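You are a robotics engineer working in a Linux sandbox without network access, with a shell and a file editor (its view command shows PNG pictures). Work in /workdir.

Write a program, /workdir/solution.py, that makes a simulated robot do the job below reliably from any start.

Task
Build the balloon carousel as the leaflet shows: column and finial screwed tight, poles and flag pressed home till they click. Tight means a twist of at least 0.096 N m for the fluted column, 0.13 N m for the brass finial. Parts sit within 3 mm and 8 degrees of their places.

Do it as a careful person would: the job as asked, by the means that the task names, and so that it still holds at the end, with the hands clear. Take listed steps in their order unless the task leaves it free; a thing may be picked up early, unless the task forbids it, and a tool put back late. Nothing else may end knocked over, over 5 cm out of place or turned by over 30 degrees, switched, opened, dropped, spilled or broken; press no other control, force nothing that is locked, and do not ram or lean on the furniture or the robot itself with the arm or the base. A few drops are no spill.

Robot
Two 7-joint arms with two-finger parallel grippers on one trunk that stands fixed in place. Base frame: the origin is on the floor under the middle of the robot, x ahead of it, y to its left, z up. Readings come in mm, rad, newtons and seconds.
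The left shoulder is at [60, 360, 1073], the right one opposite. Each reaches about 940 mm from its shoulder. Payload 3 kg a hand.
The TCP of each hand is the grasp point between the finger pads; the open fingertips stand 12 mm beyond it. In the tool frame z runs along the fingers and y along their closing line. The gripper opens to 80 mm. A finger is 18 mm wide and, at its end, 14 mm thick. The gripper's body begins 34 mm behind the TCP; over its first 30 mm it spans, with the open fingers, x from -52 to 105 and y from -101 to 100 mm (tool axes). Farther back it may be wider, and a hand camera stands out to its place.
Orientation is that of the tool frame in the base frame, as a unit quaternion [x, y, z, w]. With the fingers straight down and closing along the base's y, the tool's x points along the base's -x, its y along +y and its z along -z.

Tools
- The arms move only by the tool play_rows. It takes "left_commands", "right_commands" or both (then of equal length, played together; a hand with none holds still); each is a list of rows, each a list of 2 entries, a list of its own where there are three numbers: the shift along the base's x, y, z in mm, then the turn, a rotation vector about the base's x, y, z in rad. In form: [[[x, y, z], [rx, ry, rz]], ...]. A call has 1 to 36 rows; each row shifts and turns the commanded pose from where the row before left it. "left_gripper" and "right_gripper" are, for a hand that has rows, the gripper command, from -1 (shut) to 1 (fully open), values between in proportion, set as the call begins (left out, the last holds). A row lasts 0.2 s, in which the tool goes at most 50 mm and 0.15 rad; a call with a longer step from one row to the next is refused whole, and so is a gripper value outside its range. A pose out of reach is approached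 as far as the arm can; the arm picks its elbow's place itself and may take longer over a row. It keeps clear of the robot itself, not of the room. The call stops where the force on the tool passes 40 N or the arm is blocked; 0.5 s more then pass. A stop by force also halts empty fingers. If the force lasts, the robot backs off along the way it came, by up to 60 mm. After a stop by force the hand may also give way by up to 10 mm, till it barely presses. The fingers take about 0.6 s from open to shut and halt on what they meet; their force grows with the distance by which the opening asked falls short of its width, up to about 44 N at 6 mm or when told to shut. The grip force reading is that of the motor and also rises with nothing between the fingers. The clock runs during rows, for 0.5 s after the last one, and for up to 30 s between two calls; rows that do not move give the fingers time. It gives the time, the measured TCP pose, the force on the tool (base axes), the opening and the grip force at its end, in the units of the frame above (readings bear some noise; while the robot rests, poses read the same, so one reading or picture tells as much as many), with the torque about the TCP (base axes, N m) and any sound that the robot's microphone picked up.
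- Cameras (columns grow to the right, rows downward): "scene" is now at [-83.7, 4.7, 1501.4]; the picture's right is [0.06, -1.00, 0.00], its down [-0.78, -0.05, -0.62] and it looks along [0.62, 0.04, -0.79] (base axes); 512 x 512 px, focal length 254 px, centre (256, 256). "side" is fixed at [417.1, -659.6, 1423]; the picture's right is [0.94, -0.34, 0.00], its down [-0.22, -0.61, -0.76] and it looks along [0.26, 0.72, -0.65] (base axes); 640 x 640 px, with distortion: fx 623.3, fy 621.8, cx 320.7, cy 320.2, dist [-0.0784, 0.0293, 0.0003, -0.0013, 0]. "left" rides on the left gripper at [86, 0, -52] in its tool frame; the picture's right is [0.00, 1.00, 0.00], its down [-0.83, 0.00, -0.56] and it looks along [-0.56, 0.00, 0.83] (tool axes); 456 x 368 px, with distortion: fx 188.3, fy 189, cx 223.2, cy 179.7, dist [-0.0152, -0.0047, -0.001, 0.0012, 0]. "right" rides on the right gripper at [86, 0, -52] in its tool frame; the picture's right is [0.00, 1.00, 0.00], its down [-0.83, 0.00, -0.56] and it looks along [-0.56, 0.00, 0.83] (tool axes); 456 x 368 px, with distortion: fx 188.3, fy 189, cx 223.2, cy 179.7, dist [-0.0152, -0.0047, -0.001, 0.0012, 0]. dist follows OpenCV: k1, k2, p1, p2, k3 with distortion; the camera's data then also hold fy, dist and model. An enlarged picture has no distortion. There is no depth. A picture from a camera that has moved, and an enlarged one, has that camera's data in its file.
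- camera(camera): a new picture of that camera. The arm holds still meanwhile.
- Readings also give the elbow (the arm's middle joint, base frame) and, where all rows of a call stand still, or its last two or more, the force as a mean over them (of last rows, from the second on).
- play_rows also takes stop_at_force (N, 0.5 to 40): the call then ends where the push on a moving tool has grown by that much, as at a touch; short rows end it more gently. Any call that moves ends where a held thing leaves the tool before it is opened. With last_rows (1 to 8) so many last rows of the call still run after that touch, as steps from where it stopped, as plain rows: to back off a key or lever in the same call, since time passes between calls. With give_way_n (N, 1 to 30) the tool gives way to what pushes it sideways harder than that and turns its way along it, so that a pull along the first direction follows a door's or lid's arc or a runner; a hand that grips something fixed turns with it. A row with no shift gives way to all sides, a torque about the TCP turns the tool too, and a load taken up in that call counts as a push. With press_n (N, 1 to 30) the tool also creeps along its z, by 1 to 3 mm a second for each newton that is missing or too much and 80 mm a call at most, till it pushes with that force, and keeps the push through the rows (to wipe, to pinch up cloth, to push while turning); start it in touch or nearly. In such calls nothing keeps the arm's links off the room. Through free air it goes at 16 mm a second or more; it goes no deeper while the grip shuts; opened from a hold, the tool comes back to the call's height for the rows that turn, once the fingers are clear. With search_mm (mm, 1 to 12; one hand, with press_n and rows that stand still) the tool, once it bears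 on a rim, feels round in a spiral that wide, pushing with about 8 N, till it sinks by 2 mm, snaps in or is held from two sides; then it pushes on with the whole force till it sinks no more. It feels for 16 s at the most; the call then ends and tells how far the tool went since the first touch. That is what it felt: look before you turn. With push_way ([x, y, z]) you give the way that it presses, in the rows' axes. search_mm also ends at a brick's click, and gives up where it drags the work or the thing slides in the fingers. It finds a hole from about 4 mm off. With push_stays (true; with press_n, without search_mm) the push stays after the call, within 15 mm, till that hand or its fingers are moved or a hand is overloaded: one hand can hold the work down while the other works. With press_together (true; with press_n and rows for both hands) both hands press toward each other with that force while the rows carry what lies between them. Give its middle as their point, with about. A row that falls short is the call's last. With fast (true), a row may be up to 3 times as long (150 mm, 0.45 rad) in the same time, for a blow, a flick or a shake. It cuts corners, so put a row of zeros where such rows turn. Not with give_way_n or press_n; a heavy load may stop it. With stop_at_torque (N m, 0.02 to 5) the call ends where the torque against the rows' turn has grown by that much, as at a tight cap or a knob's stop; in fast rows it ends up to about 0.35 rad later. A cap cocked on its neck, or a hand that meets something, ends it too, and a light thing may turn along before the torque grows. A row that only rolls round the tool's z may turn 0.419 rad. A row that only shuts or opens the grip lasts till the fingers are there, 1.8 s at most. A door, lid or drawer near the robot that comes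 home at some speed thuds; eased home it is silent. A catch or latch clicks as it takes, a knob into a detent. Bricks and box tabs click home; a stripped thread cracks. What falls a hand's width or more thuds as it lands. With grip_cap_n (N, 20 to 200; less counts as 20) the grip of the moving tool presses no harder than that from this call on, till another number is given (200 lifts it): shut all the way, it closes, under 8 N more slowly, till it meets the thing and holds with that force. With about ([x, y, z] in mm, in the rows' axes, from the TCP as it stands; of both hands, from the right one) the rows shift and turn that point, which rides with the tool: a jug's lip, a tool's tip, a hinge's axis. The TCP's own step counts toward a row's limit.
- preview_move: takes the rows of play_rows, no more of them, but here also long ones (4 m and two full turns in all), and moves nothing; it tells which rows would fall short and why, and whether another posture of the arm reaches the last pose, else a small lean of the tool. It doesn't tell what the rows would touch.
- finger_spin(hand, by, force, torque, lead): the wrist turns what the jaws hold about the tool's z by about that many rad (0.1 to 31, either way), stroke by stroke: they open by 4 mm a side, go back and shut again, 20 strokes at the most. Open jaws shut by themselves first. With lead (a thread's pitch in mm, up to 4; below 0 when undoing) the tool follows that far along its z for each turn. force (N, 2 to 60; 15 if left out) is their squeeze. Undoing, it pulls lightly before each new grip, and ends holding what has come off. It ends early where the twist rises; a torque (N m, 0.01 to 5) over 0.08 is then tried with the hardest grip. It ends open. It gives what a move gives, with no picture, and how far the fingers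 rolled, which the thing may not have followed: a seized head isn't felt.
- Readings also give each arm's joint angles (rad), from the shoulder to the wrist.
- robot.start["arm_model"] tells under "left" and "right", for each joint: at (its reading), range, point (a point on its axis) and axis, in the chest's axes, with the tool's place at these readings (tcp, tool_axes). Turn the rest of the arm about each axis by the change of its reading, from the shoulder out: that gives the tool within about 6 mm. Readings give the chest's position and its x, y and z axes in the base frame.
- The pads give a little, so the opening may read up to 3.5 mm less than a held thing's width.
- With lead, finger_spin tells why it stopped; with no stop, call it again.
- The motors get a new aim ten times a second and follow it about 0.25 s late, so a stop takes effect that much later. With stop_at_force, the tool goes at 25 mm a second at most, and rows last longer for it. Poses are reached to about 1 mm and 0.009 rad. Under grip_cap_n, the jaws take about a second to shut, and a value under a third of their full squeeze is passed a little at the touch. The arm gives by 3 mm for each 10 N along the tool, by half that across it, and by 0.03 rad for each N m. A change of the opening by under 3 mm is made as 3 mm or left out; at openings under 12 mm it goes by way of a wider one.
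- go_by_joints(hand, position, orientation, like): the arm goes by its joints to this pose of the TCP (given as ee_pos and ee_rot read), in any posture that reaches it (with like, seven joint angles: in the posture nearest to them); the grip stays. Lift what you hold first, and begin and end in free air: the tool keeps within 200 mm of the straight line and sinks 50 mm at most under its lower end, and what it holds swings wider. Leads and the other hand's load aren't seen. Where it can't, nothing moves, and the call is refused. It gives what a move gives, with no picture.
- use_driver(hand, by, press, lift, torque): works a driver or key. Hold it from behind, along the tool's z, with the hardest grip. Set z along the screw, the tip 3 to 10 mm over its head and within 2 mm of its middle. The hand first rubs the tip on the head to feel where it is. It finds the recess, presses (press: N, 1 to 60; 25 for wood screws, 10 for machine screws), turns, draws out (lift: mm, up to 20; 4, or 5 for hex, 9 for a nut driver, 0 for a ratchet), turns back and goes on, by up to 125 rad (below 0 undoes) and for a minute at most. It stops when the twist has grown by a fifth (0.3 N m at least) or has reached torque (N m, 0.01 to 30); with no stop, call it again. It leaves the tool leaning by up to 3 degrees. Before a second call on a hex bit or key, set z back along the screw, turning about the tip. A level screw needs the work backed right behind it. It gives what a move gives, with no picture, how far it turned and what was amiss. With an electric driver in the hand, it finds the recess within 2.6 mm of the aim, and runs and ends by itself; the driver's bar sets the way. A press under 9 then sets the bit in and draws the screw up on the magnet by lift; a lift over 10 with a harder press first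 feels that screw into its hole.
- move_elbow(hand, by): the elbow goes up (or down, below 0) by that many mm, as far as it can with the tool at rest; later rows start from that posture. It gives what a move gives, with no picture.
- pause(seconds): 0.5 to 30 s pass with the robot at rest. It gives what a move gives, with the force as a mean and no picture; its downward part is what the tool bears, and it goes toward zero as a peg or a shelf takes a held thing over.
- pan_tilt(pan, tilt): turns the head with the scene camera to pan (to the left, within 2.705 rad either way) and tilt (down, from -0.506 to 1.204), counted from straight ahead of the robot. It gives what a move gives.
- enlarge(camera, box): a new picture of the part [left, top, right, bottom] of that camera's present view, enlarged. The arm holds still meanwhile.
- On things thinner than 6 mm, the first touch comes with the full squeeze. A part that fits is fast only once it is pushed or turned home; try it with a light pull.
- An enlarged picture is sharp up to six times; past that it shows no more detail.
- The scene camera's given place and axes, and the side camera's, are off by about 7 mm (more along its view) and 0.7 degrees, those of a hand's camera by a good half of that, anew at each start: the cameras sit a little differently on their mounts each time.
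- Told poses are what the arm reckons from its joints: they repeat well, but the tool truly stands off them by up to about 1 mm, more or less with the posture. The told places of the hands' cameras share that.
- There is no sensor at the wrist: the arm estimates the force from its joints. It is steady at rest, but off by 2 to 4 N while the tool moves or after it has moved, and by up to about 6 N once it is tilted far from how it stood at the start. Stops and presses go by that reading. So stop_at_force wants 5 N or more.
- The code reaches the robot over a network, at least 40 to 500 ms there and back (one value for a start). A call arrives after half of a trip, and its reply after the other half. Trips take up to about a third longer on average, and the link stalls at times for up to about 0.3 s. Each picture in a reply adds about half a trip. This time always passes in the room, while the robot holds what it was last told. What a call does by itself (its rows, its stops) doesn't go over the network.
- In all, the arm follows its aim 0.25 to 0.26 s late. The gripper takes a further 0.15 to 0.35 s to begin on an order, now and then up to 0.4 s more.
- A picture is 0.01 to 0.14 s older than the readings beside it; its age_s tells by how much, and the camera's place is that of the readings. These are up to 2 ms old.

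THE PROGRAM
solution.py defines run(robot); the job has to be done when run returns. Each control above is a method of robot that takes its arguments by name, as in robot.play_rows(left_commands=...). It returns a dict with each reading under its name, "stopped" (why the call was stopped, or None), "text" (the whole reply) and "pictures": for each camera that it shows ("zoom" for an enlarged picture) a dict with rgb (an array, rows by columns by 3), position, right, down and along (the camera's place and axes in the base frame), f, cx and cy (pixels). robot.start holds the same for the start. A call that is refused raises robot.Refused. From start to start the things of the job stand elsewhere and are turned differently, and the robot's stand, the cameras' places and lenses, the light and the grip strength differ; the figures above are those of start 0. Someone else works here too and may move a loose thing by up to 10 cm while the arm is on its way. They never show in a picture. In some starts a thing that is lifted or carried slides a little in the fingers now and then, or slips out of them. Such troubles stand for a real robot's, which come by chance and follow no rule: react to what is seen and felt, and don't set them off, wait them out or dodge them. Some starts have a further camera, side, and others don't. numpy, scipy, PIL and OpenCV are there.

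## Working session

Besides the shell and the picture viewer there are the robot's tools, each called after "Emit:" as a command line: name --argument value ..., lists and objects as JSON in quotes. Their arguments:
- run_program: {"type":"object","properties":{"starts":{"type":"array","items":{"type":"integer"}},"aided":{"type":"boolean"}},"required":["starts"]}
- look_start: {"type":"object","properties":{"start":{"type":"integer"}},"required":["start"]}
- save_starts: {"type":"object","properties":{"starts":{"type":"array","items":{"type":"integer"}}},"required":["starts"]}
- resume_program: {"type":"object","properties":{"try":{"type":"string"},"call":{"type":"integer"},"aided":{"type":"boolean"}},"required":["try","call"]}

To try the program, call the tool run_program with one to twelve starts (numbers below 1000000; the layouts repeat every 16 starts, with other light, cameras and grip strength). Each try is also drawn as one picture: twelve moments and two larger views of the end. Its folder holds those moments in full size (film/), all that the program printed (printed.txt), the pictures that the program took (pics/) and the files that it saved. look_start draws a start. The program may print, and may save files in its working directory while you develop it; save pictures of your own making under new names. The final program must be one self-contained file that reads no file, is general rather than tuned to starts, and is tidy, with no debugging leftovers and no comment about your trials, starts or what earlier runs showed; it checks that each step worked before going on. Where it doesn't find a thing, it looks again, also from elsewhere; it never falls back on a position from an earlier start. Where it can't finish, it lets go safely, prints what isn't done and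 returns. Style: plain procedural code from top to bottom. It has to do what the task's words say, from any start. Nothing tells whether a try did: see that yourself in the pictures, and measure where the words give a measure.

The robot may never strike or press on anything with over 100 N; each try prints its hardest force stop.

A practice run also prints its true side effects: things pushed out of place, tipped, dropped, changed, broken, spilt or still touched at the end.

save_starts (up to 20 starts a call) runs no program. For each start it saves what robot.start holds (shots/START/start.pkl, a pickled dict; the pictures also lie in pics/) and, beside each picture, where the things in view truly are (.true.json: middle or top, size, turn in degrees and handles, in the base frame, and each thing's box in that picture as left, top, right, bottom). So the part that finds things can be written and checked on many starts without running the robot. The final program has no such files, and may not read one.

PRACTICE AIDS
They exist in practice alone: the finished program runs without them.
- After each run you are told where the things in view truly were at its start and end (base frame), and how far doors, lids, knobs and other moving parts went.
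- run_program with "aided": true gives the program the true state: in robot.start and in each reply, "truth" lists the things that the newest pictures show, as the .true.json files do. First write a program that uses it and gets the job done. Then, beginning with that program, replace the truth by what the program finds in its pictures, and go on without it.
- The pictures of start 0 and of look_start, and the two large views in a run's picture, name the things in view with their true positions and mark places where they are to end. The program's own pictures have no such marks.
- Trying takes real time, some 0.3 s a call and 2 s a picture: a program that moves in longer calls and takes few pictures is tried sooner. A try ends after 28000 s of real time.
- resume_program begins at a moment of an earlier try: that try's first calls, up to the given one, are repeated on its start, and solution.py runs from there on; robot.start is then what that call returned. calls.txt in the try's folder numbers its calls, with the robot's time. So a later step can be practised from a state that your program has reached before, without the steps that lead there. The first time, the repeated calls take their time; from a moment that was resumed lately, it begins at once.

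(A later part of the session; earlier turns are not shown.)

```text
  1004  605  come_down_on flag [-1.06  2.08] -0.11  -> left 
            *** play_rows ['heard: snap']
  1009  608  press left 20  -> None z [668.9 -10.  926.7] F [-2.7, 4.8, 20.4] op 12.5 clicks 1
  1013  611    fit [1] canopy <[668.4  -9.8 854.2] h68 t0.0> [1] [6]  -> (<[668.6  -9.7 853.9] h68 t0.0>,0.78) 
  1013  611   look_at_base left 0.00  -> None <[668.6  -9.8 719.9] h67 t0.0>
  1013  612   fit [1] flag <[668.4  -9.8 912.4] h-67 t0.0> [1] [6] pivot=0 -> (<[668.3 -10.  912.6] h-67 t0.2>,0.76) 
  1013  612  inspect left flag 6  -> -0.35 <[  0.   0. 193.] h-135 t0.0> over 0.0
  1013  612 fit_part flag  -> None 
The carousel is built.
real 2012 cpu 143

start 56: the program ran to its end; ended at 979 s after 390 calls; force stops 0; side effects: none; picture: runs/024_start56/film.png
truly, at the start (base frame, mm): carousel base middle [745.0, -24.0, 747.0], turned 37.0 degrees; little balloon middle [577.0, -367.0, 745.0], turned -93.0 degrees; little balloon middle [679.0, -156.0, 745.0], turned 140.0 degrees; little balloon middle [660.0, -384.0, 745.0], turned 26.0 degrees; little balloon middle [774.0, -158.0, 745.0], turned -134.0 degrees; striped canopy middle [604.0, 193.0, 739.0], turned -25.0 degrees; fluted column middle [777.0, 205.0, 803.0], turned -84.0 degrees; brass pole middle [599.0, -229.0, 788.0], turned -89.0 degrees; brass pole middle [659.0, -227.0, 788.0], turned -89.0 degrees; brass pole middle [719.0, -226.0, 788.0], turned -89.0 degrees; brass pole middle [779.0, -225.0, 788.0], turned -89.0 degrees; brass finial middle [763.0, 363.0, 736.0], turned 16.0 degrees; little flag middle [724.0, 188.0, 725.0], turned 133.0 degrees; carousel parts board middle [689.0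, -259.0, 738.0], turned -89.0 degrees; peg board middle [771.0, 260.0, 732.0], turned -84.0 degrees; straw hat brim middle [650.0, -530.0, 729.0], turned -78.0 degrees
truly, at the end (base frame, mm): carousel base middle [700.0, -18.0, 747.0], turned 32.0 degrees; little balloon middle [577.0, -367.0, 745.0], turned -93.0 degrees; little balloon middle [679.0, -156.0, 745.0], turned 140.0 degrees; little balloon middle [660.0, -384.0, 745.0], turned 26.0 degrees; little balloon middle [774.0, -158.0, 745.0], turned -134.0 degrees; striped canopy middle [604.0, 193.0, 739.0], turned -25.0 degrees; fluted column middle [777.0, 205.0, 803.0], turned -84.0 degrees; brass pole middle [599.0, -229.0, 788.0], turned -89.0 degrees; brass pole middle [659.0, -227.0, 788.0], turned -89.0 degrees; brass pole middle [719.0, -226.0, 788.0], turned -89.0 degrees; brass pole middle [779.0, -225.0, 788.0], turned -89.0 degrees; brass finial middle [763.0, 363.0, 736.0], turned 16.0 degrees; little flag middle [724.0, 188.0, 725.0], turned 133.0 degrees; carousel parts board middle [689.0, -259.0, 738.0], turned -89.0 degrees; carousel leaflet middle [967.0, 58.0, 853.0], turned -86.0 degrees; peg board middle [771.0, 260.0, 732.0], turned -84.0 degrees
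array([-0.  ,  0.  ,  0.09,  0.  , -0.  , -0.  ]), array([ 1.03,  2.19,  0.78,  0.01,  0.  , -0.  ])]
Looking again, as the base is not to be seen.
   958  373 take_stock 11  -> ! 
      base <[698.6 -16.8 719.6] h-8 t0.0>
      balloon red <[ 576.2 -364.9  728.5] h178 t0.0>
      balloon blue <[ 676.1 -159.   728.6] h-178 t0.0>
      balloon yellow <[ 657.5 -381.7  728.4] h139 t0.0>
      balloon green <[ 769.3 -160.8  728.5] h-157 t0.0>
      pole 1 <[ 598.4 -229.7  735.4] h28 t0.0>
      pole 2 <[ 716.6 -226.5  735.4] h-157 t1.4>
      pole 3 <[ 843.1 -224.6  729.1] h33 t27.5>
      pole 4 <[ 665.2 -516.   730. ] h-118 t39.8>
      levels {'left': np.float64(728.361013977909), 'right': np.float64(720.4420802952764)} offs [array([-0.  ,  0.  ,  0.09,  0.  , -0.  , -0.  ]), array([ 1.03,  2.19,  0.78,  0.01,  0.  , -0.  ])]
Looking again, as the base is not to be seen.
   967  380 take_stock 12  -> ! 
      base <[698.6 -16.8 719.6] h-8 t0.0>
      balloon red <[ 576.2 -364.9  728.5] h178 t0.0>
      balloon blue <[ 676.1 -159.   728.6] h-178 t0.0>
      balloon yellow <[ 657.5 -381.7  728.4] h139 t0.0>
      balloon green <[ 769.3 -160.8  728.5] h-157 t0.0>
      pole 1 <[ 598.4 -229.7  735.4] h28 t0.0>
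      pole 2 <[ 716.6 -226.5  735.4] h-157 t1.4>
      pole 3 <[ 843.1 -224.6  729.1] h33 t27.5>
      pole 4 <[ 665.2 -516.   730. ] h-118 t39.8>
      levels {'left': np.float64(728.361013977909), 'right': np.float64(720.4420802952764)} offs [array([-0.  ,  0.  ,  0.09,  0.  , -0.  , -0.  ]), array([ 1.03,  2.19,  0.78,  0.01,  0.  , -0.  ])]
Looking again, as the base is not to be seen.
   976  387 take_stock 13  -> ! 
      base <[698.6 -16.8 719.6] h-8 t0.0>
      balloon red <[ 576.2 -364.9  728.5] h178 t0.0>
      balloon blue <[ 676.1 -159.   728.6] h-178 t0.0>
      balloon yellow <[ 657.5 -381.7  728.4] h139 t0.0>
      balloon green <[ 769.3 -160.8  728.5] h-157 t0.0>
      pole 1 <[ 598.4 -229.7  735.4] h28 t0.0>
      pole 2 <[ 716.6 -226.5  735.4] h-157 t1.4>
      pole 3 <[ 843.1 -224.6  729.1] h33 t27.5>
      pole 4 <[ 665.2 -516.   730. ] h-118 t39.8>
      levels {'left': np.float64(728.361013977909), 'right': np.float64(720.4420802952764)} offs [array([-0.  ,  0.  ,  0.09,  0.  , -0.  , -0.  ]), array([ 1.03,  2.19,  0.78,  0.01,  0.  , -0.  ])]
Looking again, as the base is not to be seen.
Not done: column, pole 1, pole 2, pole 3, pole 4, balloon red, balloon blue, balloon yellow, balloon green, canopy, finial, flag
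real 1951 cpu 617

start 57: the program ran to its end; ended at 1268 s after 710 calls; force stops 0; side effects: none; picture: runs/024_start57/film.png
truly, at the start (base frame, mm): carousel base middle [719.0, 69.0, 747.0], turned 179.0 degrees; little balloon middle [861.0, -136.0, 745.0], turned -170.0 degrees; little balloon middle [801.0, -115.0, 745.0], turned -178.0 degrees; little balloon middle [551.0, -74.0, 745.0], turned -172.0 degrees; little balloon middle [687.0, -95.0, 745.0], turned -90.0 degrees; striped canopy middle [615.0, 258.0, 739.0], turned -14.0 degrees; fluted column middle [799.0, 220.0, 803.0], turned -97.0 degrees; brass pole middle [636.0, -203.0, 788.0], turned -98.0 degrees; brass pole middle [695.0, -211.0, 788.0], turned -98.0 degrees; brass pole middle [755.0, -219.0, 788.0], turned -98.0 degrees; brass pole middle [814.0, -227.0, 788.0], turned -98.0 degrees; brass finial middle [694.0, 372.0, 734.0], turned 42.0 degrees; little flag middle [585.0, 100.0, 725.0], turned -124.0 degrees; carousel parts board middle [721.0, -246.0, 738.0], turned -98.0 degrees; peg board middle [805.0, 274.0, 732.0], turned -97.0 degrees; straw hat brim middle [650.0, -480.0, 729.0], turned -78.0 degrees
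truly, at the end (base frame, mm): carousel base middle [682.0, 38.0, 747.0], turned 153.0 degrees; little balloon middle [696.0, -6.0, 805.0], turned -98.0 degrees; little balloon middle [638.0, 24.0, 805.0], turned -88.0 degrees; little balloon middle [726.0, 52.0, 805.0], turned 21.0 degrees; little balloon middle [667.0, 82.0, 805.0], turned -55.0 degrees; striped canopy middle [682.0, 39.0, 873.0], turned -27.0 degrees; fluted column middle [682.0, 38.0, 832.0], turned -133.0 degrees; brass pole middle [638.0, 24.0, 812.0], turned 2.0 degrees; brass pole middle [725.0, 52.0, 812.0], turned -92.0 degrees; brass pole middle [668.0, 82.0, 812.0], turned -7.0 degrees; brass pole middle [695.0, -5.0, 812.0], turned 18.0 degrees; brass finial middle [682.0, 38.0, 906.0], turned -53.0 degrees; little flag middle [685.0, 44.0, 931.0], turned 57.0 degrees
20.  ] 
  1217  672  look_at_seat [  0.   0. 193.]  -> [682.96  37.12 912.01] 
  1223  677  look_at_load   -> 0.80 <[-6.9  0.  11.5] h-84 t113.8><[682.1  36.5 960.2] h62 t0.9>
  1223  678    fit [1] canopy <[682.6  37.6 853.4] h17 t0.0> [1] [6]  -> (<[682.6  37.7 853.1] h17 t0.0>,0.81) 
  1223  678   look_at_base right  -> None <[682.7  37.7 719.1] h-163 t0.0>
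  1223  679    fit [1] finial <[682.8  37.2 891.1] h-88 t0.0> [1] [6] reaches=(1.50,1,0.60,0.40) -> (<[682.8  37.2 891.1] h-88 t0.0>,0.74) 
  1223  679   look_at_tip right finial  -> [682.81  37.23 920.12] 
  1223  679  look_at_seat [  0.   0. 193.]  -> [682.81  37.23 912.13] 
  1232  685  lower right 11.76 6  -> 2.66 z [674.5  39.6 926.2] F [-0.7, -2.1, 4.6] op 12.6 clicks 0
  1236  688    fit [1] canopy <[683.   38.  853.4] h17 t0.0> [1] [6]  -> (<[683.1  37.6 853. ] h17 t0.0>,0.71) 
  1236  688   look_at_base right 0.00  -> None <[683.1  37.6 719. ] h-163 t0.0>
  1236  689   fit [1] flag <[682.9  36.9 914.7] h61 t0.0> [1] [6] pivot=0 -> (<[682.7  37.  914.7] h59 t0.2>,0.72) 
  1236  689  inspect right flag 6  -> 2.62 <[  0.    0.  195.6] h-138 t0.0> over 2.6
  1243  694     fit [1] canopy <[682.3  37.6 853.4] h17 t0.0> [1] [6]  -> (<[682.5  37.8 853.4] h17 t0.0>,0.74) 
  1243  694    look_at_base right 0.00  -> None <[682.5  37.8 719.4] h-163 t0.0>
  1243  695    fit [1] flag <[682.8  37.6 913. ] h59 t0.0> [1] [6] pivot=0 -> (<[682.9  37.7 913.1] h49 t0.2>,0.73) 
  1243  695   inspect right flag 6  -> 0.70 <[  0.    0.  193.7] h-149 t0.0> over 0.7
  1243  696    fit [1] flag <[682.8  37.6 913.1] h49 t0.0> [1] [6] reaches=(1.50,1,0.60,0.40) -> (<[682.9  37.6 913. ] h49 t0.0>,0.73) 
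  1243  696   look_at_tip right flag  -> [682.87  37.61 949.05] 
  1250  699   lower right 47.50  -> 0.10 z [682.9  37.8 927.6] F [-1.5, -2.4, -1.4] op 26.5 clicks 0
  1251  700  come_down_on flag [1.03 4.17] 0.06  -> right 
            *** play_rows ['heard: snap']
  1257  703  press right 20  -> None z [683.   38.8 925.1] F [-9.0, -4.7, 20.7] op 12.6 clicks 1
  1262  706    fit [1] canopy <[682.5  37.8 853.4] h17 t0.0> [1] [6]  -> (<[682.5  37.9 853.3] h17 t0.0>,0.74) 
  1262  706   look_at_base right 0.00  -> None <[682.5  37.9 719.3] h-163 t0.0>
  1262  707   fit [1] flag <[682.7  37.8 912. ] h63 t0.0> [1] [6] pivot=0 -> (<[682.7  37.9 912.2] h60 t0.1>,0.71) 
  1262  707  inspect right flag 6  -> -0.12 <[  0.   0. 193.] h-137 t0.0> over 0.0
  1262  707 fit_part flag  -> None 
The carousel is built.
real 2246 cpu 100

start 58: the program ran to its end; ended at 2691 s after 1643 calls; force stops 0; side effects: none; picture: runs/024_start58/film.png
truly, at the start (base frame, mm): carousel base middle [697.0, -72.0, 747.0], turned 73.0 degrees; little balloon middle [553.0, -365.0, 745.0], turned -106.0 degrees; little balloon middle [658.0, 49.0, 745.0], turned 71.0 degrees; little balloon middle [760.0, -343.0, 745.0], turned 105.0 degrees; little balloon middle [677.0, -354.0, 745.0], turned -113.0 degrees; striped canopy middle [576.0, 174.0, 739.0], turned -42.0 degrees; fluted column middle [771.0, 199.0, 803.0], turned -66.0 degrees; brass pole middle [594.0, -214.0, 788.0], turned -87.0 degrees; brass pole middle [654.0, -211.0, 788.0], turned -87.0 degrees; brass pole middle [714.0, -208.0, 788.0], turned -87.0 degrees; brass pole middle [774.0, -204.0, 788.0], turned -87.0 degrees; brass finial middle [716.0, 205.0, 734.0], turned -23.0 degrees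; little flag middle [696.0, 122.0, 725.0], turned 155.0 degrees; peg board middle [748.0, 249.0, 732.0], turned -66.0 degrees; carousel parts board middle [685.0, -241.0, 738.0], turned -87.0 degrees; carousel leaflet middle [963.0, 67.0, 853.0], turned -86.0 degrees
truly, at the end (base frame, mm): carousel base middle [656.0, -82.0, 747.0], turned 44.0 degrees; little balloon middle [702.0, -83.0, 805.0], turned -66.0 degrees; little balloon middle [655.0, -128.0, 805.0], turned -20.0 degrees; little balloon middle [657.0, -36.0, 805.0], turned -99.0 degrees; little balloon middle [611.0, -80.0, 805.0], turned 12.0 degrees; striped canopy middle [656.0, -83.0, 873.0], turned -47.0 degrees; fluted column middle [656.0, -82.0, 832.0], turned -105.0 degrees; brass pole middle [655.0, -128.0, 812.0], turned -129.0 degrees; brass pole middle [610.0, -81.0, 812.0], turned 14.0 degrees; brass pole middle [702.0, -83.0, 812.0], turned -103.0 degrees; brass pole middle [657.0, -36.0, 812.0], turned 16.0 degrees; brass finial middle [656.0, -82.0, 912.0], turned -13.0 degrees; little flag middle [696.0, 122.0, 725.0], turned 155.0 degrees
t0.0>
      pole 3 <[610.5 -80.9 752.4] h149 t0.0>
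      pole 4 <[ 655.9 -127.5  752.4] h29 t0.0>
      balloon red <[702.5 -82.1 781.3] h134 t0.0>
      balloon blue <[ 655.9 -127.5  781.4] h-91 t0.0>
      balloon yellow <[657.1 -35.5 781.3] h-166 t0.0>
      balloon green <[610.5 -80.9 781.4] h-76 t0.0>
      canopy <[656.5 -81.5 855.3] h-91 t0.0>
      flag <[694.6 102.6 727.5] h155 t92.9>
      levels {'left': np.float64(720.0369411133378), 'right': np.float64(721.0545072856398)} offs [array([ 1.83, -4.15, -1.16,  0.  ,  0.01, -0.01]), array([ 0.86, -1.98,  5.87,  0.01, -0.  , -0.  ])]
  2368 1453 fit_part finial  -> ! 
Looking again, as the finial is not to be seen.
  2512 1546 take_stock 12  -> None 
      base <[656.6 -81.3 720.7] h-91 t0.0>
      column <[656.6 -81.3 762.7] h179 t0.0>
      pole 1 <[702.6 -82.2 751.7] h-31 t0.0>
      pole 2 <[657.4 -35.3 751.7] h149 t0.0>
      pole 3 <[610.6 -80.5 751.7] h149 t0.0>
      pole 4 <[ 655.7 -127.3  751.7] h29 t0.0>
      balloon red <[702.6 -82.2 780.7] h134 t0.0>
      balloon blue <[ 655.7 -127.3  780.7] h-91 t0.0>
      balloon yellow <[657.4 -35.3 780.7] h-166 t0.0>
      balloon green <[610.6 -80.5 780.7] h-76 t0.0>
      canopy <[656.6 -81.3 854.7] h-91 t0.0>
      flag <[694.9 102.8 727.4] h155 t92.0>
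      levels {'left': np.float64(720.0369411133378), 'right': np.float64(721.0545072856398)} offs [array([ 1.83, -4.15, -1.16,  0.  ,  0.01, -0.01]), array([ 0.86, -1.98,  5.87,  0.01, -0.  , -0.  ])]
  2512 1546 fit_part finial  -> ! 
Looking again, as the finial is not to be seen.
  2668 1637 take_stock 13  -> None 
      base <[656.7 -81.3 720.6] h-91 t0.0>
      column <[656.7 -81.3 762.6] h179 t0.0>
      pole 1 <[702.7 -82.2 751.6] h-31 t0.0>
      pole 2 <[657.5 -35.3 751.6] h149 t0.0>
      pole 3 <[610.7 -80.4 751.6] h149 t0.0>
      pole 4 <[ 655.8 -127.3  751.6] h29 t0.0>
      balloon red <[702.7 -82.1 780.6] h134 t0.0>
      balloon blue <[ 655.8 -127.3  780.6] h-91 t0.0>
      balloon yellow <[657.5 -35.3 780.6] h-166 t0.0>
      balloon green <[610.7 -80.4 780.6] h-76 t0.0>
      canopy <[656.7 -81.3 854.6] h-91 t0.0>
      flag <[694.6 102.6 727.6] h155 t94.0>
      levels {'left': np.float64(720.0369411133378), 'right': np.float64(721.0545072856398)} offs [array([ 1.83, -4.15, -1.16,  0.  ,  0.01, -0.01]), array([ 0.86, -1.98,  5.87,  0.01, -0.  , -0.  ])]
  2668 1637 fit_part finial  -> ! 
Looking again, as the finial is not to be seen.
Not done: finial, flag
real 4081 cpu 745

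start 59: the program ran to its end; ended at 1342 s after 830 calls; force stops 0; side effects: none; picture: runs/024_start59/film.png
truly, at the start (base frame, mm): carousel base middle [624.0, 30.0, 747.0], turned -94.0 degrees; little balloon middle [860.0, 56.0, 745.0], turned -12.0 degrees; little balloon middle [680.0, -108.0, 745.0], turned -54.0 degrees; little balloon middle [771.0, -46.0, 745.0], turned -39.0 degrees; little balloon middle [755.0, -127.0, 745.0], turned 163.0 degrees; striped canopy middle [602.0, 178.0, 739.0], turned 179.0 degrees; fluted column middle [774.0, 213.0, 803.0], turned -64.0 degrees; brass pole middle [614.0, -236.0, 788.0], turned -80.0 degrees; brass pole middle [673.0, -225.0, 788.0], turned -80.0 degrees; brass pole middle [732.0, -215.0, 788.0], turned -80.0 degrees; brass pole middle [791.0, -204.0, 788.0], turned -80.0 degrees; brass finial middle [753.0, 405.0, 734.0], turned -35.0 degrees; little flag middle [733.0, 181.0, 726.0], turned -10.0 degrees; carousel parts board middle [708.0, -252.0, 738.0], turned -80.0 degrees; peg board middle [750.0, 262.0, 732.0], turned -64.0 degrees; hat band middle [795.0, -430.0, 726.0], turned -90.0 degrees
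truly, at the end (base frame, mm): carousel base middle [632.0, 31.0, 747.0], turned -112.0 degrees; little balloon middle [762.0, 100.0, 732.0], turned -93.0 degrees; little balloon middle [680.0, -108.0, 745.0], turned -54.0 degrees; little balloon middle [771.0, -46.0, 745.0], turned -39.0 degrees; little balloon middle [755.0, -127.0, 745.0], turned 163.0 degrees; striped canopy middle [602.0, 178.0, 739.0], turned 179.0 degrees; fluted column middle [632.0, 31.0, 832.0], turned -100.0 degrees; brass pole middle [590.0, 13.0, 812.0], turned 6.0 degrees; brass pole middle [650.0, -11.0, 812.0], turned -149.0 degrees; brass pole middle [674.0, 49.0, 812.0], turned -66.0 degrees; brass pole middle [613.0, 73.0, 812.0], turned 93.0 degrees; brass finial middle [753.0, 405.0, 734.0], turned -35.0 degrees; little flag middle [738.0, 182.0, 724.0], turned -40.0 degrees
0.2 751.6] h177 t0.0>
      canopy <[603.5 177.1 720.5] h-46 t0.0>
      balloon blue <[ 679.  -108.4  721.1] h119 t0.0>
      balloon yellow <[770.3 -46.7 721.2] h149 t0.0>
      balloon green <[ 753.7 -127.3  720.7] h-166 t0.1>
      finial <[754.2 403.9 720.6] h33 t0.0>
      flag <[745.2 198.9 730.8] h-20 t105.6>
      levels {'left': np.float64(720.9966261781617), 'right': np.float64(719.9398533426186)} offs [array([ 0.92,  0.9 , -0.9 ,  0.01, -0.  ,  0.  ]), array([ 1.6 , -0.6 , -0.73, -0.  ,  0.  , -0.  ])]
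  1276  789  carry {..}  -> 316 
  1276  790  look_at_load   -> 0.82 <[-34.5   0.3  -0.9] h156 t88.9><[598.2   0.  890.7] h58 t1.8>
  1276  791    fit [1] base <[630.5  34.3 721. ] h-47 t0.0> [1] [6]  -> (<[630.5  34.3 721. ] h-47 t0.0>,0.00) 
  1276  791   look_at_base left  -> ! <[631.2  31.1 720.6] h-47 t0.0>
  1276  791  look_at_seat [  0. -46.  60.]  -> ! 
  1276  791 fit_part balloon red  -> ! 
Looking again, as the base is not where it was.
  1299  810 take_stock 13  -> None 
      base <[631.2  31.2 720.6] h-46 t0.0>
      column <[631.1  31.2 762.6] h-16 t0.0>
      pole 1 <[664.4  63.  751.7] h164 t0.0>
      pole 2 <[662.9  -2.1 751.6] h104 t0.0>
      pole 3 <[599.3  64.4 751.6] h29 t0.0>
      pole 4 <[597.9  -0.6 751.6] h178 t0.0>
      canopy <[603.5 177.1 720.5] h-46 t0.0>
      balloon blue <[ 679.  -108.4  721.1] h119 t0.0>
      balloon yellow <[770.3 -46.7 721.2] h149 t0.0>
      balloon green <[ 753.7 -127.3  720.7] h-166 t0.1>
      finial <[754.2 403.9 720.6] h33 t0.0>
      flag <[745.2 198.9 730.8] h-20 t105.6>
      levels {'left': np.float64(720.9966261781617), 'right': np.float64(719.9398533426186)} offs [array([ 0.92,  0.9 , -0.9 ,  0.01, -0.  ,  0.  ]), array([ 1.6 , -0.6 , -0.73, -0.  ,  0.  , -0.  ])]
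  1314  816  carry {..}  -> 316 
  1314  817  look_at_load   -> 0.81 <[-34.6   0.3  -0.9] h157 t88.9><[598.3  -0.7 888.9] h59 t1.8>
  1314  818    fit [1] base <[629.7  35.8 721. ] h-46 t0.0> [1] [6]  -> (<[629.7  35.8 721. ] h-46 t0.0>,0.00) 
  1314  818   look_at_base left  -> ! <[631.2  31.2 720.6] h-46 t0.0>
  1314  818  look_at_seat [  0. -46.  60.]  -> ! 
  1314  818 fit_part balloon red  -> ! 
Looking again, as the base is not where it was.
  1329  824  carry {..}  -> 11 
  1332  825  lower left 36.93 6  -> 0.83 z [750.   99.5 735.8] F [0.2, -0.9, -1.7] op 27.8 clicks 0
  1335  827 lay_down {..}  -> None 
Not done: balloon red, balloon blue, balloon yellow, balloon green, canopy, finial, flag
real 2245 cpu 173
```

```bash
cd /workdir; for s in 48 49 50 51 52 53 54 55 56 57 58 59; do echo "== $s"; grep -E "^Looking|stopped|heard: [^s]" runs/024_start$s/printed.txt | sed 's/^ *//' | cut -c1-130 | uniq -c | head -6; done
```

```text
== 48
      1 *** finger_spin ['246.1', 'fingers rolled: 4.922', 'stopped: the twist at the wrist rose to the torque asked for']
      1 Looking again, as the balloon blue is not in its place.
      1 Looking again, as the balloon blue is not where it was.
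      2 Looking again, as the balloon blue is not to be seen.
      1 Looking again, as the balloon blue is not where it was.
      1 Looking again, as the balloon blue is not to be seen.
== 49
== 50
      1 *** finger_spin ['230.5', 'fingers rolled: 4.904', 'stopped: the twist at the wrist rose to the torque asked for']
      1 *** play_rows ['stopped in row 4 (left hand): it sank and bears again, or is held from two sides; the commanded pose is now the me
      1 *** finger_spin ['906.7', 'fingers rolled: 11.205', 'stopped: the twist at the wrist rose to the torque asked for']
      1 Looking again, as there is no way to lay the flag down.
     13 Looking again, as there is no way to bring the flag to its place.
      1 *** play_rows ['stopped in row 5 (left hand): the arm was blocked; the commanded pose is now the measured one']
== 51
      1 *** finger_spin ['242.8', 'fingers rolled: 4.922', 'stopped: the twist at the wrist rose to the torque asked for']
      1 *** finger_spin ['816.7', 'fingers rolled: 11.554', 'stopped: the twist at the wrist rose to the torque asked for']
      1 *** play_rows ['stopped in row 1 (left hand): the force on the tool passed its limit at 40 N (the readings are from after the stop
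      1 Looking again, as the flag is not in its place.
      1 *** play_rows ['heard: pop']
== 52
      1 *** finger_spin ['255.7', 'fingers rolled: 4.939', 'stopped: the twist at the wrist rose to the torque asked for']
      1 Looking again, as the fingers met something over the balloon yellow.
      1 *** finger_spin ['976.9', 'fingers rolled: 11.205', 'stopped: the twist at the wrist rose to the torque asked for']
      1 *** go_by_joints ['heard: thud']
      1 Looking again, as the base is not where it was.
     12 Looking again, as the base is not to be seen.
== 53
      1 *** finger_spin ['261.8', 'fingers rolled: 4.922', 'stopped: the twist at the wrist rose to the torque asked for']
      1 Looking again, as the pole 1 does not go in.
      1 Looking again, as the pole 1 is not in its place.
      1 *** play_rows ['stopped in row 5 (right hand): the held thing left the tool; the commanded pose is now the measured one']
      1 Looking again, as stopped in row 5 (right hand): the held thing left the tool; the commanded pose is now the measured one.
      1 Looking again, as the pole 1 slipped out of the fingers.
== 54
      1 *** finger_spin ['259.4', 'fingers rolled: 4.922', 'stopped: the twist at the wrist rose to the torque asked for']
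      1 *** play_rows ['stopped in row 1 (right hand): the force on the tool passed its limit at 40 N (the readings are from after the sto
      1 Looking again, as stopped in row 1 (right hand): the force on the tool passed its limit at 40 N (the readings are from after the s
      1 *** play_rows ['stopped in row 1 (right hand): the force on the tool passed its limit at 40 N (the readings are from after the sto
      1 Looking again, as stopped in row 1 (right hand): the force on the tool passed its limit at 40 N (the readings are from after the s
      1 Looking again, as the pole 4 is not in its place.
== 55
      1 *** finger_spin ['210.4', 'fingers rolled: 4.922', 'stopped: the twist at the wrist rose to the torque asked for']
      1 Looking again, as the pole 4 is not where it was.
      1 *** play_rows ['stopped in row 1 (left hand): the held thing left the tool; the commanded pose is now the measured one']
      1 Looking again, as stopped in row 1 (left hand): the held thing left the tool; the commanded pose is now the measured one.
      1 Looking again, as the canopy slipped out of the fingers.
      1 *** finger_spin ['921.9', 'fingers rolled: 11.222', 'stopped: the twist at the wrist rose to the torque asked for']
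== 56
      4 Looking again, as it found no way there; nothing moved.
      2 Looking again, as the column is not to be seen.
      8 Looking again, as the base is not to be seen.
== 57
      1 *** finger_spin ['263.0', 'fingers rolled: 4.922', 'stopped: the twist at the wrist rose to the torque asked for']
      1 *** finger_spin ['911.6', 'fingers rolled: 11.222', 'stopped: the twist at the wrist rose to the torque asked for']
      1 *** finger_spin ['988.3', 'fingers rolled: 0.017', 'stopped: the twist at the wrist rose to the torque asked for']
      1 *** finger_spin ['1058.2', 'fingers rolled: 0.017', 'stopped: the twist at the wrist rose to the torque asked for']
      1 *** finger_spin ['1123.9', 'fingers rolled: 0.0', 'stopped: the twist at the wrist rose to the torque asked for']
== 58
      1 *** finger_spin ['250.5', 'fingers rolled: 4.939', 'stopped: the twist at the wrist rose to the torque asked for']
      1 Looking again, as the finial is not in its place.
     13 Looking again, as the finial is not to be seen.
== 59
      1 *** finger_spin ['240.2', 'fingers rolled: 5.096', 'stopped: the twist at the wrist rose to the torque asked for']
      1 *** play_rows ['stopped in row 7 (left hand): the arm was blocked (forearm on something outside); the commanded pose is now the me
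      1 *** play_rows ['stopped in row 5 (left hand): the arm was blocked (forearm on something outside); the commanded pose is now the me
      1 Looking again, as the fingers met something over the balloon red.
      1 *** play_rows ['stopped in row 4 (left hand): it sank and bears again, or is held from two sides; the commanded pose is now the me
      1 Looking again, as the balloon red is not in its place.
```

```bash
cd /workdir && grep -E "roll|finger_spin|run_down|fit_part (col|fin)" runs/024_start55/printed.txt runs/024_start57/printed.txt runs/024_start51/printed.txt -h | sed 's/^ *//' | cut -c1-200 | awk '/^roll \[[^ ]*\]/{printf "%s ", $2; next} {print}'
```

```text
*** finger_spin ['180.1', 'fingers rolled: 13.003']
*** finger_spin ['210.4', 'fingers rolled: 4.922', 'stopped: the twist at the wrist rose to the torque asked for']
221  100  run_down left column  -> None 
roll [ 0.16  0.14  0.05  0.12  0.   -0.03 -0.13 -0.05 -0.23] -1.4 35.3
roll [-0.03  0.17  0.37  0.09  0.43  0.28  0.29  0.24  0.16] -1.89 22.0
239  123 fit_part column  -> None 
*** finger_spin ['808.3', 'fingers rolled: 13.003']
*** finger_spin ['865.2', 'fingers rolled: 13.003']
*** finger_spin ['921.9', 'fingers rolled: 11.222', 'stopped: the twist at the wrist rose to the torque asked for']
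932  538  run_down left finial  -> None 
roll [-0.13 -0.03 -0.06 -0.11 -0.17 -0.07 -0.1  -0.25 -0.19] -1.4 37.2
roll [-0.04 -0.11  0.04 -0.23 -0.13  0.   -0.08 -0.08 -0.02] -1.9 23.2
[0.02] [0.22] [0.23] [0.19] 953  565 fit_part finial  -> None 
*** finger_spin ['230.5', 'fingers rolled: 13.003']
*** finger_spin ['263.0', 'fingers rolled: 4.922', 'stopped: the twist at the wrist rose to the torque asked for']
275  118  run_down left column  -> None 
roll [-0.06 -0.01 -0.05 -0.08 -0.04 -0.06  0.   -0.08 -0.13] -1.46 35.5
roll [0.15 0.05 0.03 0.2  0.08 0.07 0.   0.13 0.06] -1.96 22.7
[-0.03] [0.12] [0.1] [0.15] [0.16] [0.16] 305  147 fit_part column  -> None 
*** finger_spin ['802.1', 'fingers rolled: 13.003']
*** finger_spin ['856.9', 'fingers rolled: 13.003']
*** finger_spin ['911.6', 'fingers rolled: 11.222', 'stopped: the twist at the wrist rose to the torque asked for']
923  457  run_down left finial  -> None 
roll [-0.01 -0.04 -0.02  0.    0.02  0.    0.    0.04 -0.04] -1.46 37.8
roll [0.05 0.07 0.08 0.04 0.07 0.16 0.19 0.06 0.03] -1.95 23.7
[0.02] [0.06] [-0.01] [0.03] [-0.01] [-0.04] [0.] [-0.01] [0.02] [0.07] [0.16] *** finger_spin ['988.3', 'fingers rolled: 0.017', 'stopped: the twist at the wrist rose to the torque asked for']
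990  508  run_down left finial  -> None 
roll [-0.06 -0.07 -0.09 -0.09 -0.11 -0.12 -0.09 -0.03 -0.11] -2.62 37.8
roll [-0.07  0.02  0.04  0.    0.04  0.08  0.11  0.1   0.07] -3.11 24.4
[0.08] [0.04] [0.07] [0.07] [0.01] [-0.05] [-0.07] [0.09] [0.03] [-0.1] [0.08] *** finger_spin ['1058.2', 'fingers rolled: 0.017', 'stopped: the twist at the wrist rose to the torque asked for']
1063  562  run_down left finial  -> None 
roll [-0.16 -0.14 -0.1  -0.13 -0.07 -0.16 -0.13 -0.11 -0.11] -2.37 38.4
roll [ 0.03  0.03  0.03  0.02  0.09  0.06 -0.01 -0.02 -0.12] -2.86 24.1
[-0.02] [0.01] [-0.03] [-0.01] [0.03] [0.06] [0.07] [-0.01] [0.07] [0.02] [-0.02] *** finger_spin ['1123.9', 'fingers rolled: 0.0', 'stopped: the twist at the wrist rose to the torque asked for']
1129  610  run_down left finial  -> None 
roll [-0.19 -0.14 -0.11 -0.09 -0.04 -0.05 -0.05 -0.09 -0.11] -2.37 38.4
roll [ 0.06  0.06  0.    0.14  0.02  0.04 -0.07 -0.05 -0.05] -2.86 24.1
[0.02] [0.08] [0.] [0.] [0.12] [0.17] [0.18] [0.04] [0.05] [0.01] 1163  643 fit_part finial  -> None 
*** finger_spin ['211.6', 'fingers rolled: 13.003']
*** finger_spin ['242.8', 'fingers rolled: 4.922', 'stopped: the twist at the wrist rose to the torque asked for']
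252  114  run_down left column  -> None 
roll [-0.06  0.03 -0.11 -0.13 -0.01 -0.05 -0.04 -0.04 -0.11] -1.47 36.6
roll [0.13 0.14 0.2  0.25 0.23 0.14 0.19 0.2  0.2 ] -1.96 22.6
271  137 fit_part column  -> None 
*** finger_spin ['700.8', 'fingers rolled: 13.003']
*** finger_spin ['760.8', 'fingers rolled: 13.003']
*** finger_spin ['816.7', 'fingers rolled: 11.554', 'stopped: the twist at the wrist rose to the torque asked for']
827  452  run_down left finial  -> None 
roll [-0.04 -0.03 -0.06  0.04 -0.02 -0.07 -0.07 -0.05 -0.02] -1.24 39.2
roll [0.14 0.1  0.12 0.19 0.1  0.09 0.43 0.34 0.29] -1.73 23.3
846  475 fit_part finial  -> None 
```

```bash
cd /workdir && cat > dev/lg.sh <<'E'
#!/bin/bash
# lg.sh run pattern before after : show trace round the n-th match
f=/workdir/runs/$1/trace.txt; [ -f $f ] || f=/workdir/runs/$1/printed.txt
n=$(grep -n -E "$2" $f | sed -n "${5:-1}p" | cut -d: -f1)
sed -n "$((n-$3>0?n-$3:1)),$((n+$4))p" $f | grep -v "^      [a-z]" | sed 's/^ *//; s/  */ /g; s/; the commanded pose is now the measured one//' | cut -c1-200
E
chmod +x dev/lg.sh; for s in 48 58; do echo "== $s"; dev/lg.sh 024_start$s "^Looking" 12 0; done; echo == 52; dev/lg.sh 024_start52 "^Looking" 6 0;  dev/lg.sh 024_start52 "thud" 22 3
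```

```text
== 48
598 320 look_at_load -> 0.70 <[-20.8 0.7 28.5] h-82 t144.5><[693.1 30.1 889.4] h53 t0.9>
598 321 fit [1] base <[710.6 -11.2 720.3] h23 t0.0> [1] [6] -> (<[710.5 -11. 720.4] h23 t0.0>,0.80) 
598 321 look_at_base right -> None <[710.5 -11. 720.4] h23 t0.0>
598 322 fit [1] pole <[693. 31.2 751.4] h-127 t0.0> [1] [6] reaches=(1.50,1,0.60,0.40) -> (<[693.8 30.7 751.4] h-127 t0.0>,0.66) 
598 322 look_at_tip right pole 3 -> [693.83 30.74 873.38] 
598 322 look_at_seat [ 0. 46. 60.] -> [693.83 30.74 780.38] 
610 327 lower right 68.31 6 -> 0.51 z [693.7 30.8 844.2] F [2.2, 2.2, 2.3] op 29.8 clicks 0
614 330 fit [1] base <[710.9 -11. 720.3] h23 t0.0> [1] [6] -> (<[710.8 -11. 720.4] h23 t0.0>,0.79) 
614 330 look_at_base right 0.00 -> None <[710.8 -11. 720.4] h23 t0.0>
614 331 fit [1] balloon <[692.7 31. 780.4] h53 t0.0> [1] [6] pivot=0 -> (<[693. 30.8 784.8] h53 t1.2>,0.88) 
614 331 inspect right balloon blue 3 -> ! ?KeyError('balloon blue')
614 331 fit_part balloon blue -> ! 
Looking again, as the balloon blue is not in its place.
== 58
663 423 look_at_load -> 0.78 <[-8.5 0.2 14.2] h47 t144.4><[655.6 -81.8 918.2] h178 t1.2>
663 424 fit [1] canopy <[656.5 -81.8 854. ] h-92 t0.0> [1] [6] -> (<[656.6 -81.8 853.7] h-92 t0.0>,0.80) 
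663 424 look_at_base left -> None <[656.6 -81.8 719.7] h-92 t0.0>
663 425 fit [1] column <[656.6 -81.8 761.7] h178 t0.0> [1] [6] reaches=(1.50,1,0.60,0.40) -> (<[656.6 -81.8 761.7] h178 t0.0>,0.00) 
663 425 look_at_tip left column -> [656.59 -81.83 900.73] 
663 425 look_at_seat [ 0. 0. 172.] -> [656.59 -81.83 891.73] 
671 431 lower left 14.72 6 -> 8.12 z [657.2 -80.7 914.9] F [-1.6, 0.8, -0.4] op 23.9 clicks 0
674 434 fit [1] canopy <[656.2 -81.8 854. ] h-92 t0.0> [1] [6] -> (<[656.2 -81.9 853.7] h-92 t0.0>,0.75) 
674 434 look_at_base left 0.00 -> None <[656.2 -81.9 719.7] h-92 t0.0>
674 435 fit [1] finial <[655.7 -81.4 899.8] h179 t0.0> [1] [6] pivot=0 -> (<[655.9 -81.4 899.7] h179 t0.2>,0.74) 
674 435 inspect left finial 7.30 -> ! ?KeyError('finial')
674 435 fit_part finial -> ! 
Looking again, as the finial is not in its place.
== 52
540 301 inspect right balloon blue 3 -> -0.40 <[-46. 0. 60.] h0 t0.0> over 0.0
540 301 fit_part balloon blue -> None 
549 306 locate [1] balloon yellow -> 0.82 <[ 550.2 -264.7 720.3] h-63 t0.0>
559 312 lower right 47.95 -> 12.85 z [ 550.4 -265. 768.2] F [1.5, 1.2, -0.1] op 43.7 clicks 0
559 312 pick_up balloon yellow {..} -> ! {}
559 312 fit_part balloon yellow -> ! 
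Looking again, as the fingers met something over the balloon yellow.
1113 579 fit [1] canopy <[709.6 -2.3 854.2] h81 t0.0> [1] [6] -> (<[709.4 -2.2 854.1] h81 t0.0>,0.67) 
1113 579 look_at_base left -> None <[709.4 -2.2 720.1] h81 t0.0>
1113 580 fit [1] finial <[709.9 -1.3 892.1] h-115 t0.0> [1] [6] reaches=(1.50,1,0.60,0.40) -> (<[709.8 -1.1 892. ] h-115 t0.0>,0.71) 
1113 580 look_at_tip left finial -> [709.84 -1.11 921.03] 
1113 580 look_at_seat [ 0. 0. 193.] -> [709.84 -1.11 913.14] 
1120 584 lower left 11.27 6 -> 2.07 z [706.1 9.1 925.8] F [0.3, -0.6, 4.8] op 12.5 clicks 0
1123 587 fit [1] canopy <[709.4 -2.2 854.2] h81 t0.0> [1] [6] -> (<[709.2 -2.1 854.2] h81 t0.0>,0.67) 
1123 587 look_at_base left 0.00 -> None <[709.2 -2.1 720.2] h81 t0.0>
1123 588 fit [1] flag <[709.7 -1.9 914.3] h36 t0.0> [1] [6] pivot=0 -> (<[709.7 -1.9 914.3] h32 t0.3>,0.68) 
1123 588 inspect left flag 6 -> 1.09 <[ 0. 0. 194.1] h-48 t0.0> over 1.1
1132 593 fit [1] canopy <[709.2 -1.7 854.2] h81 t0.0> [1] [6] -> (<[709.4 -1.7 854. ] h81 t0.0>,0.73) 
1132 593 look_at_base left 0.00 -> None <[709.4 -1.7 720. ] h81 t0.0>
1132 594 fit [1] flag <[709.3 -1.6 914.6] h32 t0.0> [1] [6] pivot=0 -> (<[709.3 -1.4 914.5] h25 t0.6>,0.78) 
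1132 594 inspect left flag 6 -> 1.49 <[ 0. 0. 194.5] h-56 t0.0> over 1.5
1132 595 fit [1] flag <[709.4 -1.5 914.5] h25 t0.0> [1] [6] reaches=(1.50,1,0.60,0.40) -> (<[709.4 -1.5 914.4] h25 t0.0>,0.80) 
1132 595 look_at_tip left flag -> [709.37 -1.5 950.42] 
1142 600 lower left 47.50 -> 0.30 z [710.2 -1.6 928.7] F [0.9, -1.6, -1.8] op 27.3 clicks 0
1143 601 come_down_on flag [0.56 3.7 ] 1.60 -> left 
1151 606 fit [1] canopy <[709.1 -1.7 854.2] h81 t0.0> [1] [6] -> (<[708.9 -1.8 854.1] h81 t0.0>,0.72) 
1151 606 look_at_base left 0.00 -> None <[708.9 -1.7 720.1] h81 t0.0>
1151 607 fit [1] flag <[709.7 -1.3 914.1] h111 t0.0> [1] [6] pivot=0 -> (<[709.7 -1.2 914. ] h111 t0.3>,0.55) 
1151 607 inspect left flag 6 -> 0.88 <[ 0. 0. 193.9] h31 t0.0> over 0.9
*** go_by_joints ['heard: thud']
1174 614 fit [1] canopy <[709.2 -1. 854.2] h81 t0.0> [1] [6] -> (<[709.5 -1. 854.2] h81 t0.0>,0.04) 
1174 614 look_at_base left 0.00 -> ! <[708.9 -1.7 720.1] h81 t0.0>
1174 614 inspect left flag 6 -> ! <[ 0. 0. 193.9] h31 t0.0> over 0.9
```

```bash
cd /workdir && sed -n 596,616p runs/024_start52/calls.txt; ls runs/024_start52/film; python3 - <<'E'
from PIL import Image
im=Image.open('/workdir/runs/024_start52/film.png'); print(im.size)
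E
```

```text
596 1135.0 s play_rows
597 1136.0 s play_rows
598 1137.1 s play_rows
599 1138.1 s play_rows
600 1141.7 s play_rows
601 1142.7 s play_rows
602 1144.2 s play_rows
603 1148.0 s play_rows
604 1149.2 s play_rows
605 1150.7 s play_rows
606 1151.0 s enlarge
607 1151.5 s enlarge
608 1152.8 s play_rows
609 1154.0 s play_rows
610 1163.4 s go_by_joints
611 1169.9 s go_by_joints
612 1172.9 s go_by_joints
613 1174.3 s play_rows
614 1174.7 s enlarge
615 1176.7 s pause
616 1178.2 s play_rows
00_0s.png
01_32s.png
02_68s.png
03_148s.png
04_269s.png
05_372s.png
06_510s.png
07_706s.png
08_977s.png
09_1203s.png
10_1405s.png
11_1566s.png
(1280, 1000)
```

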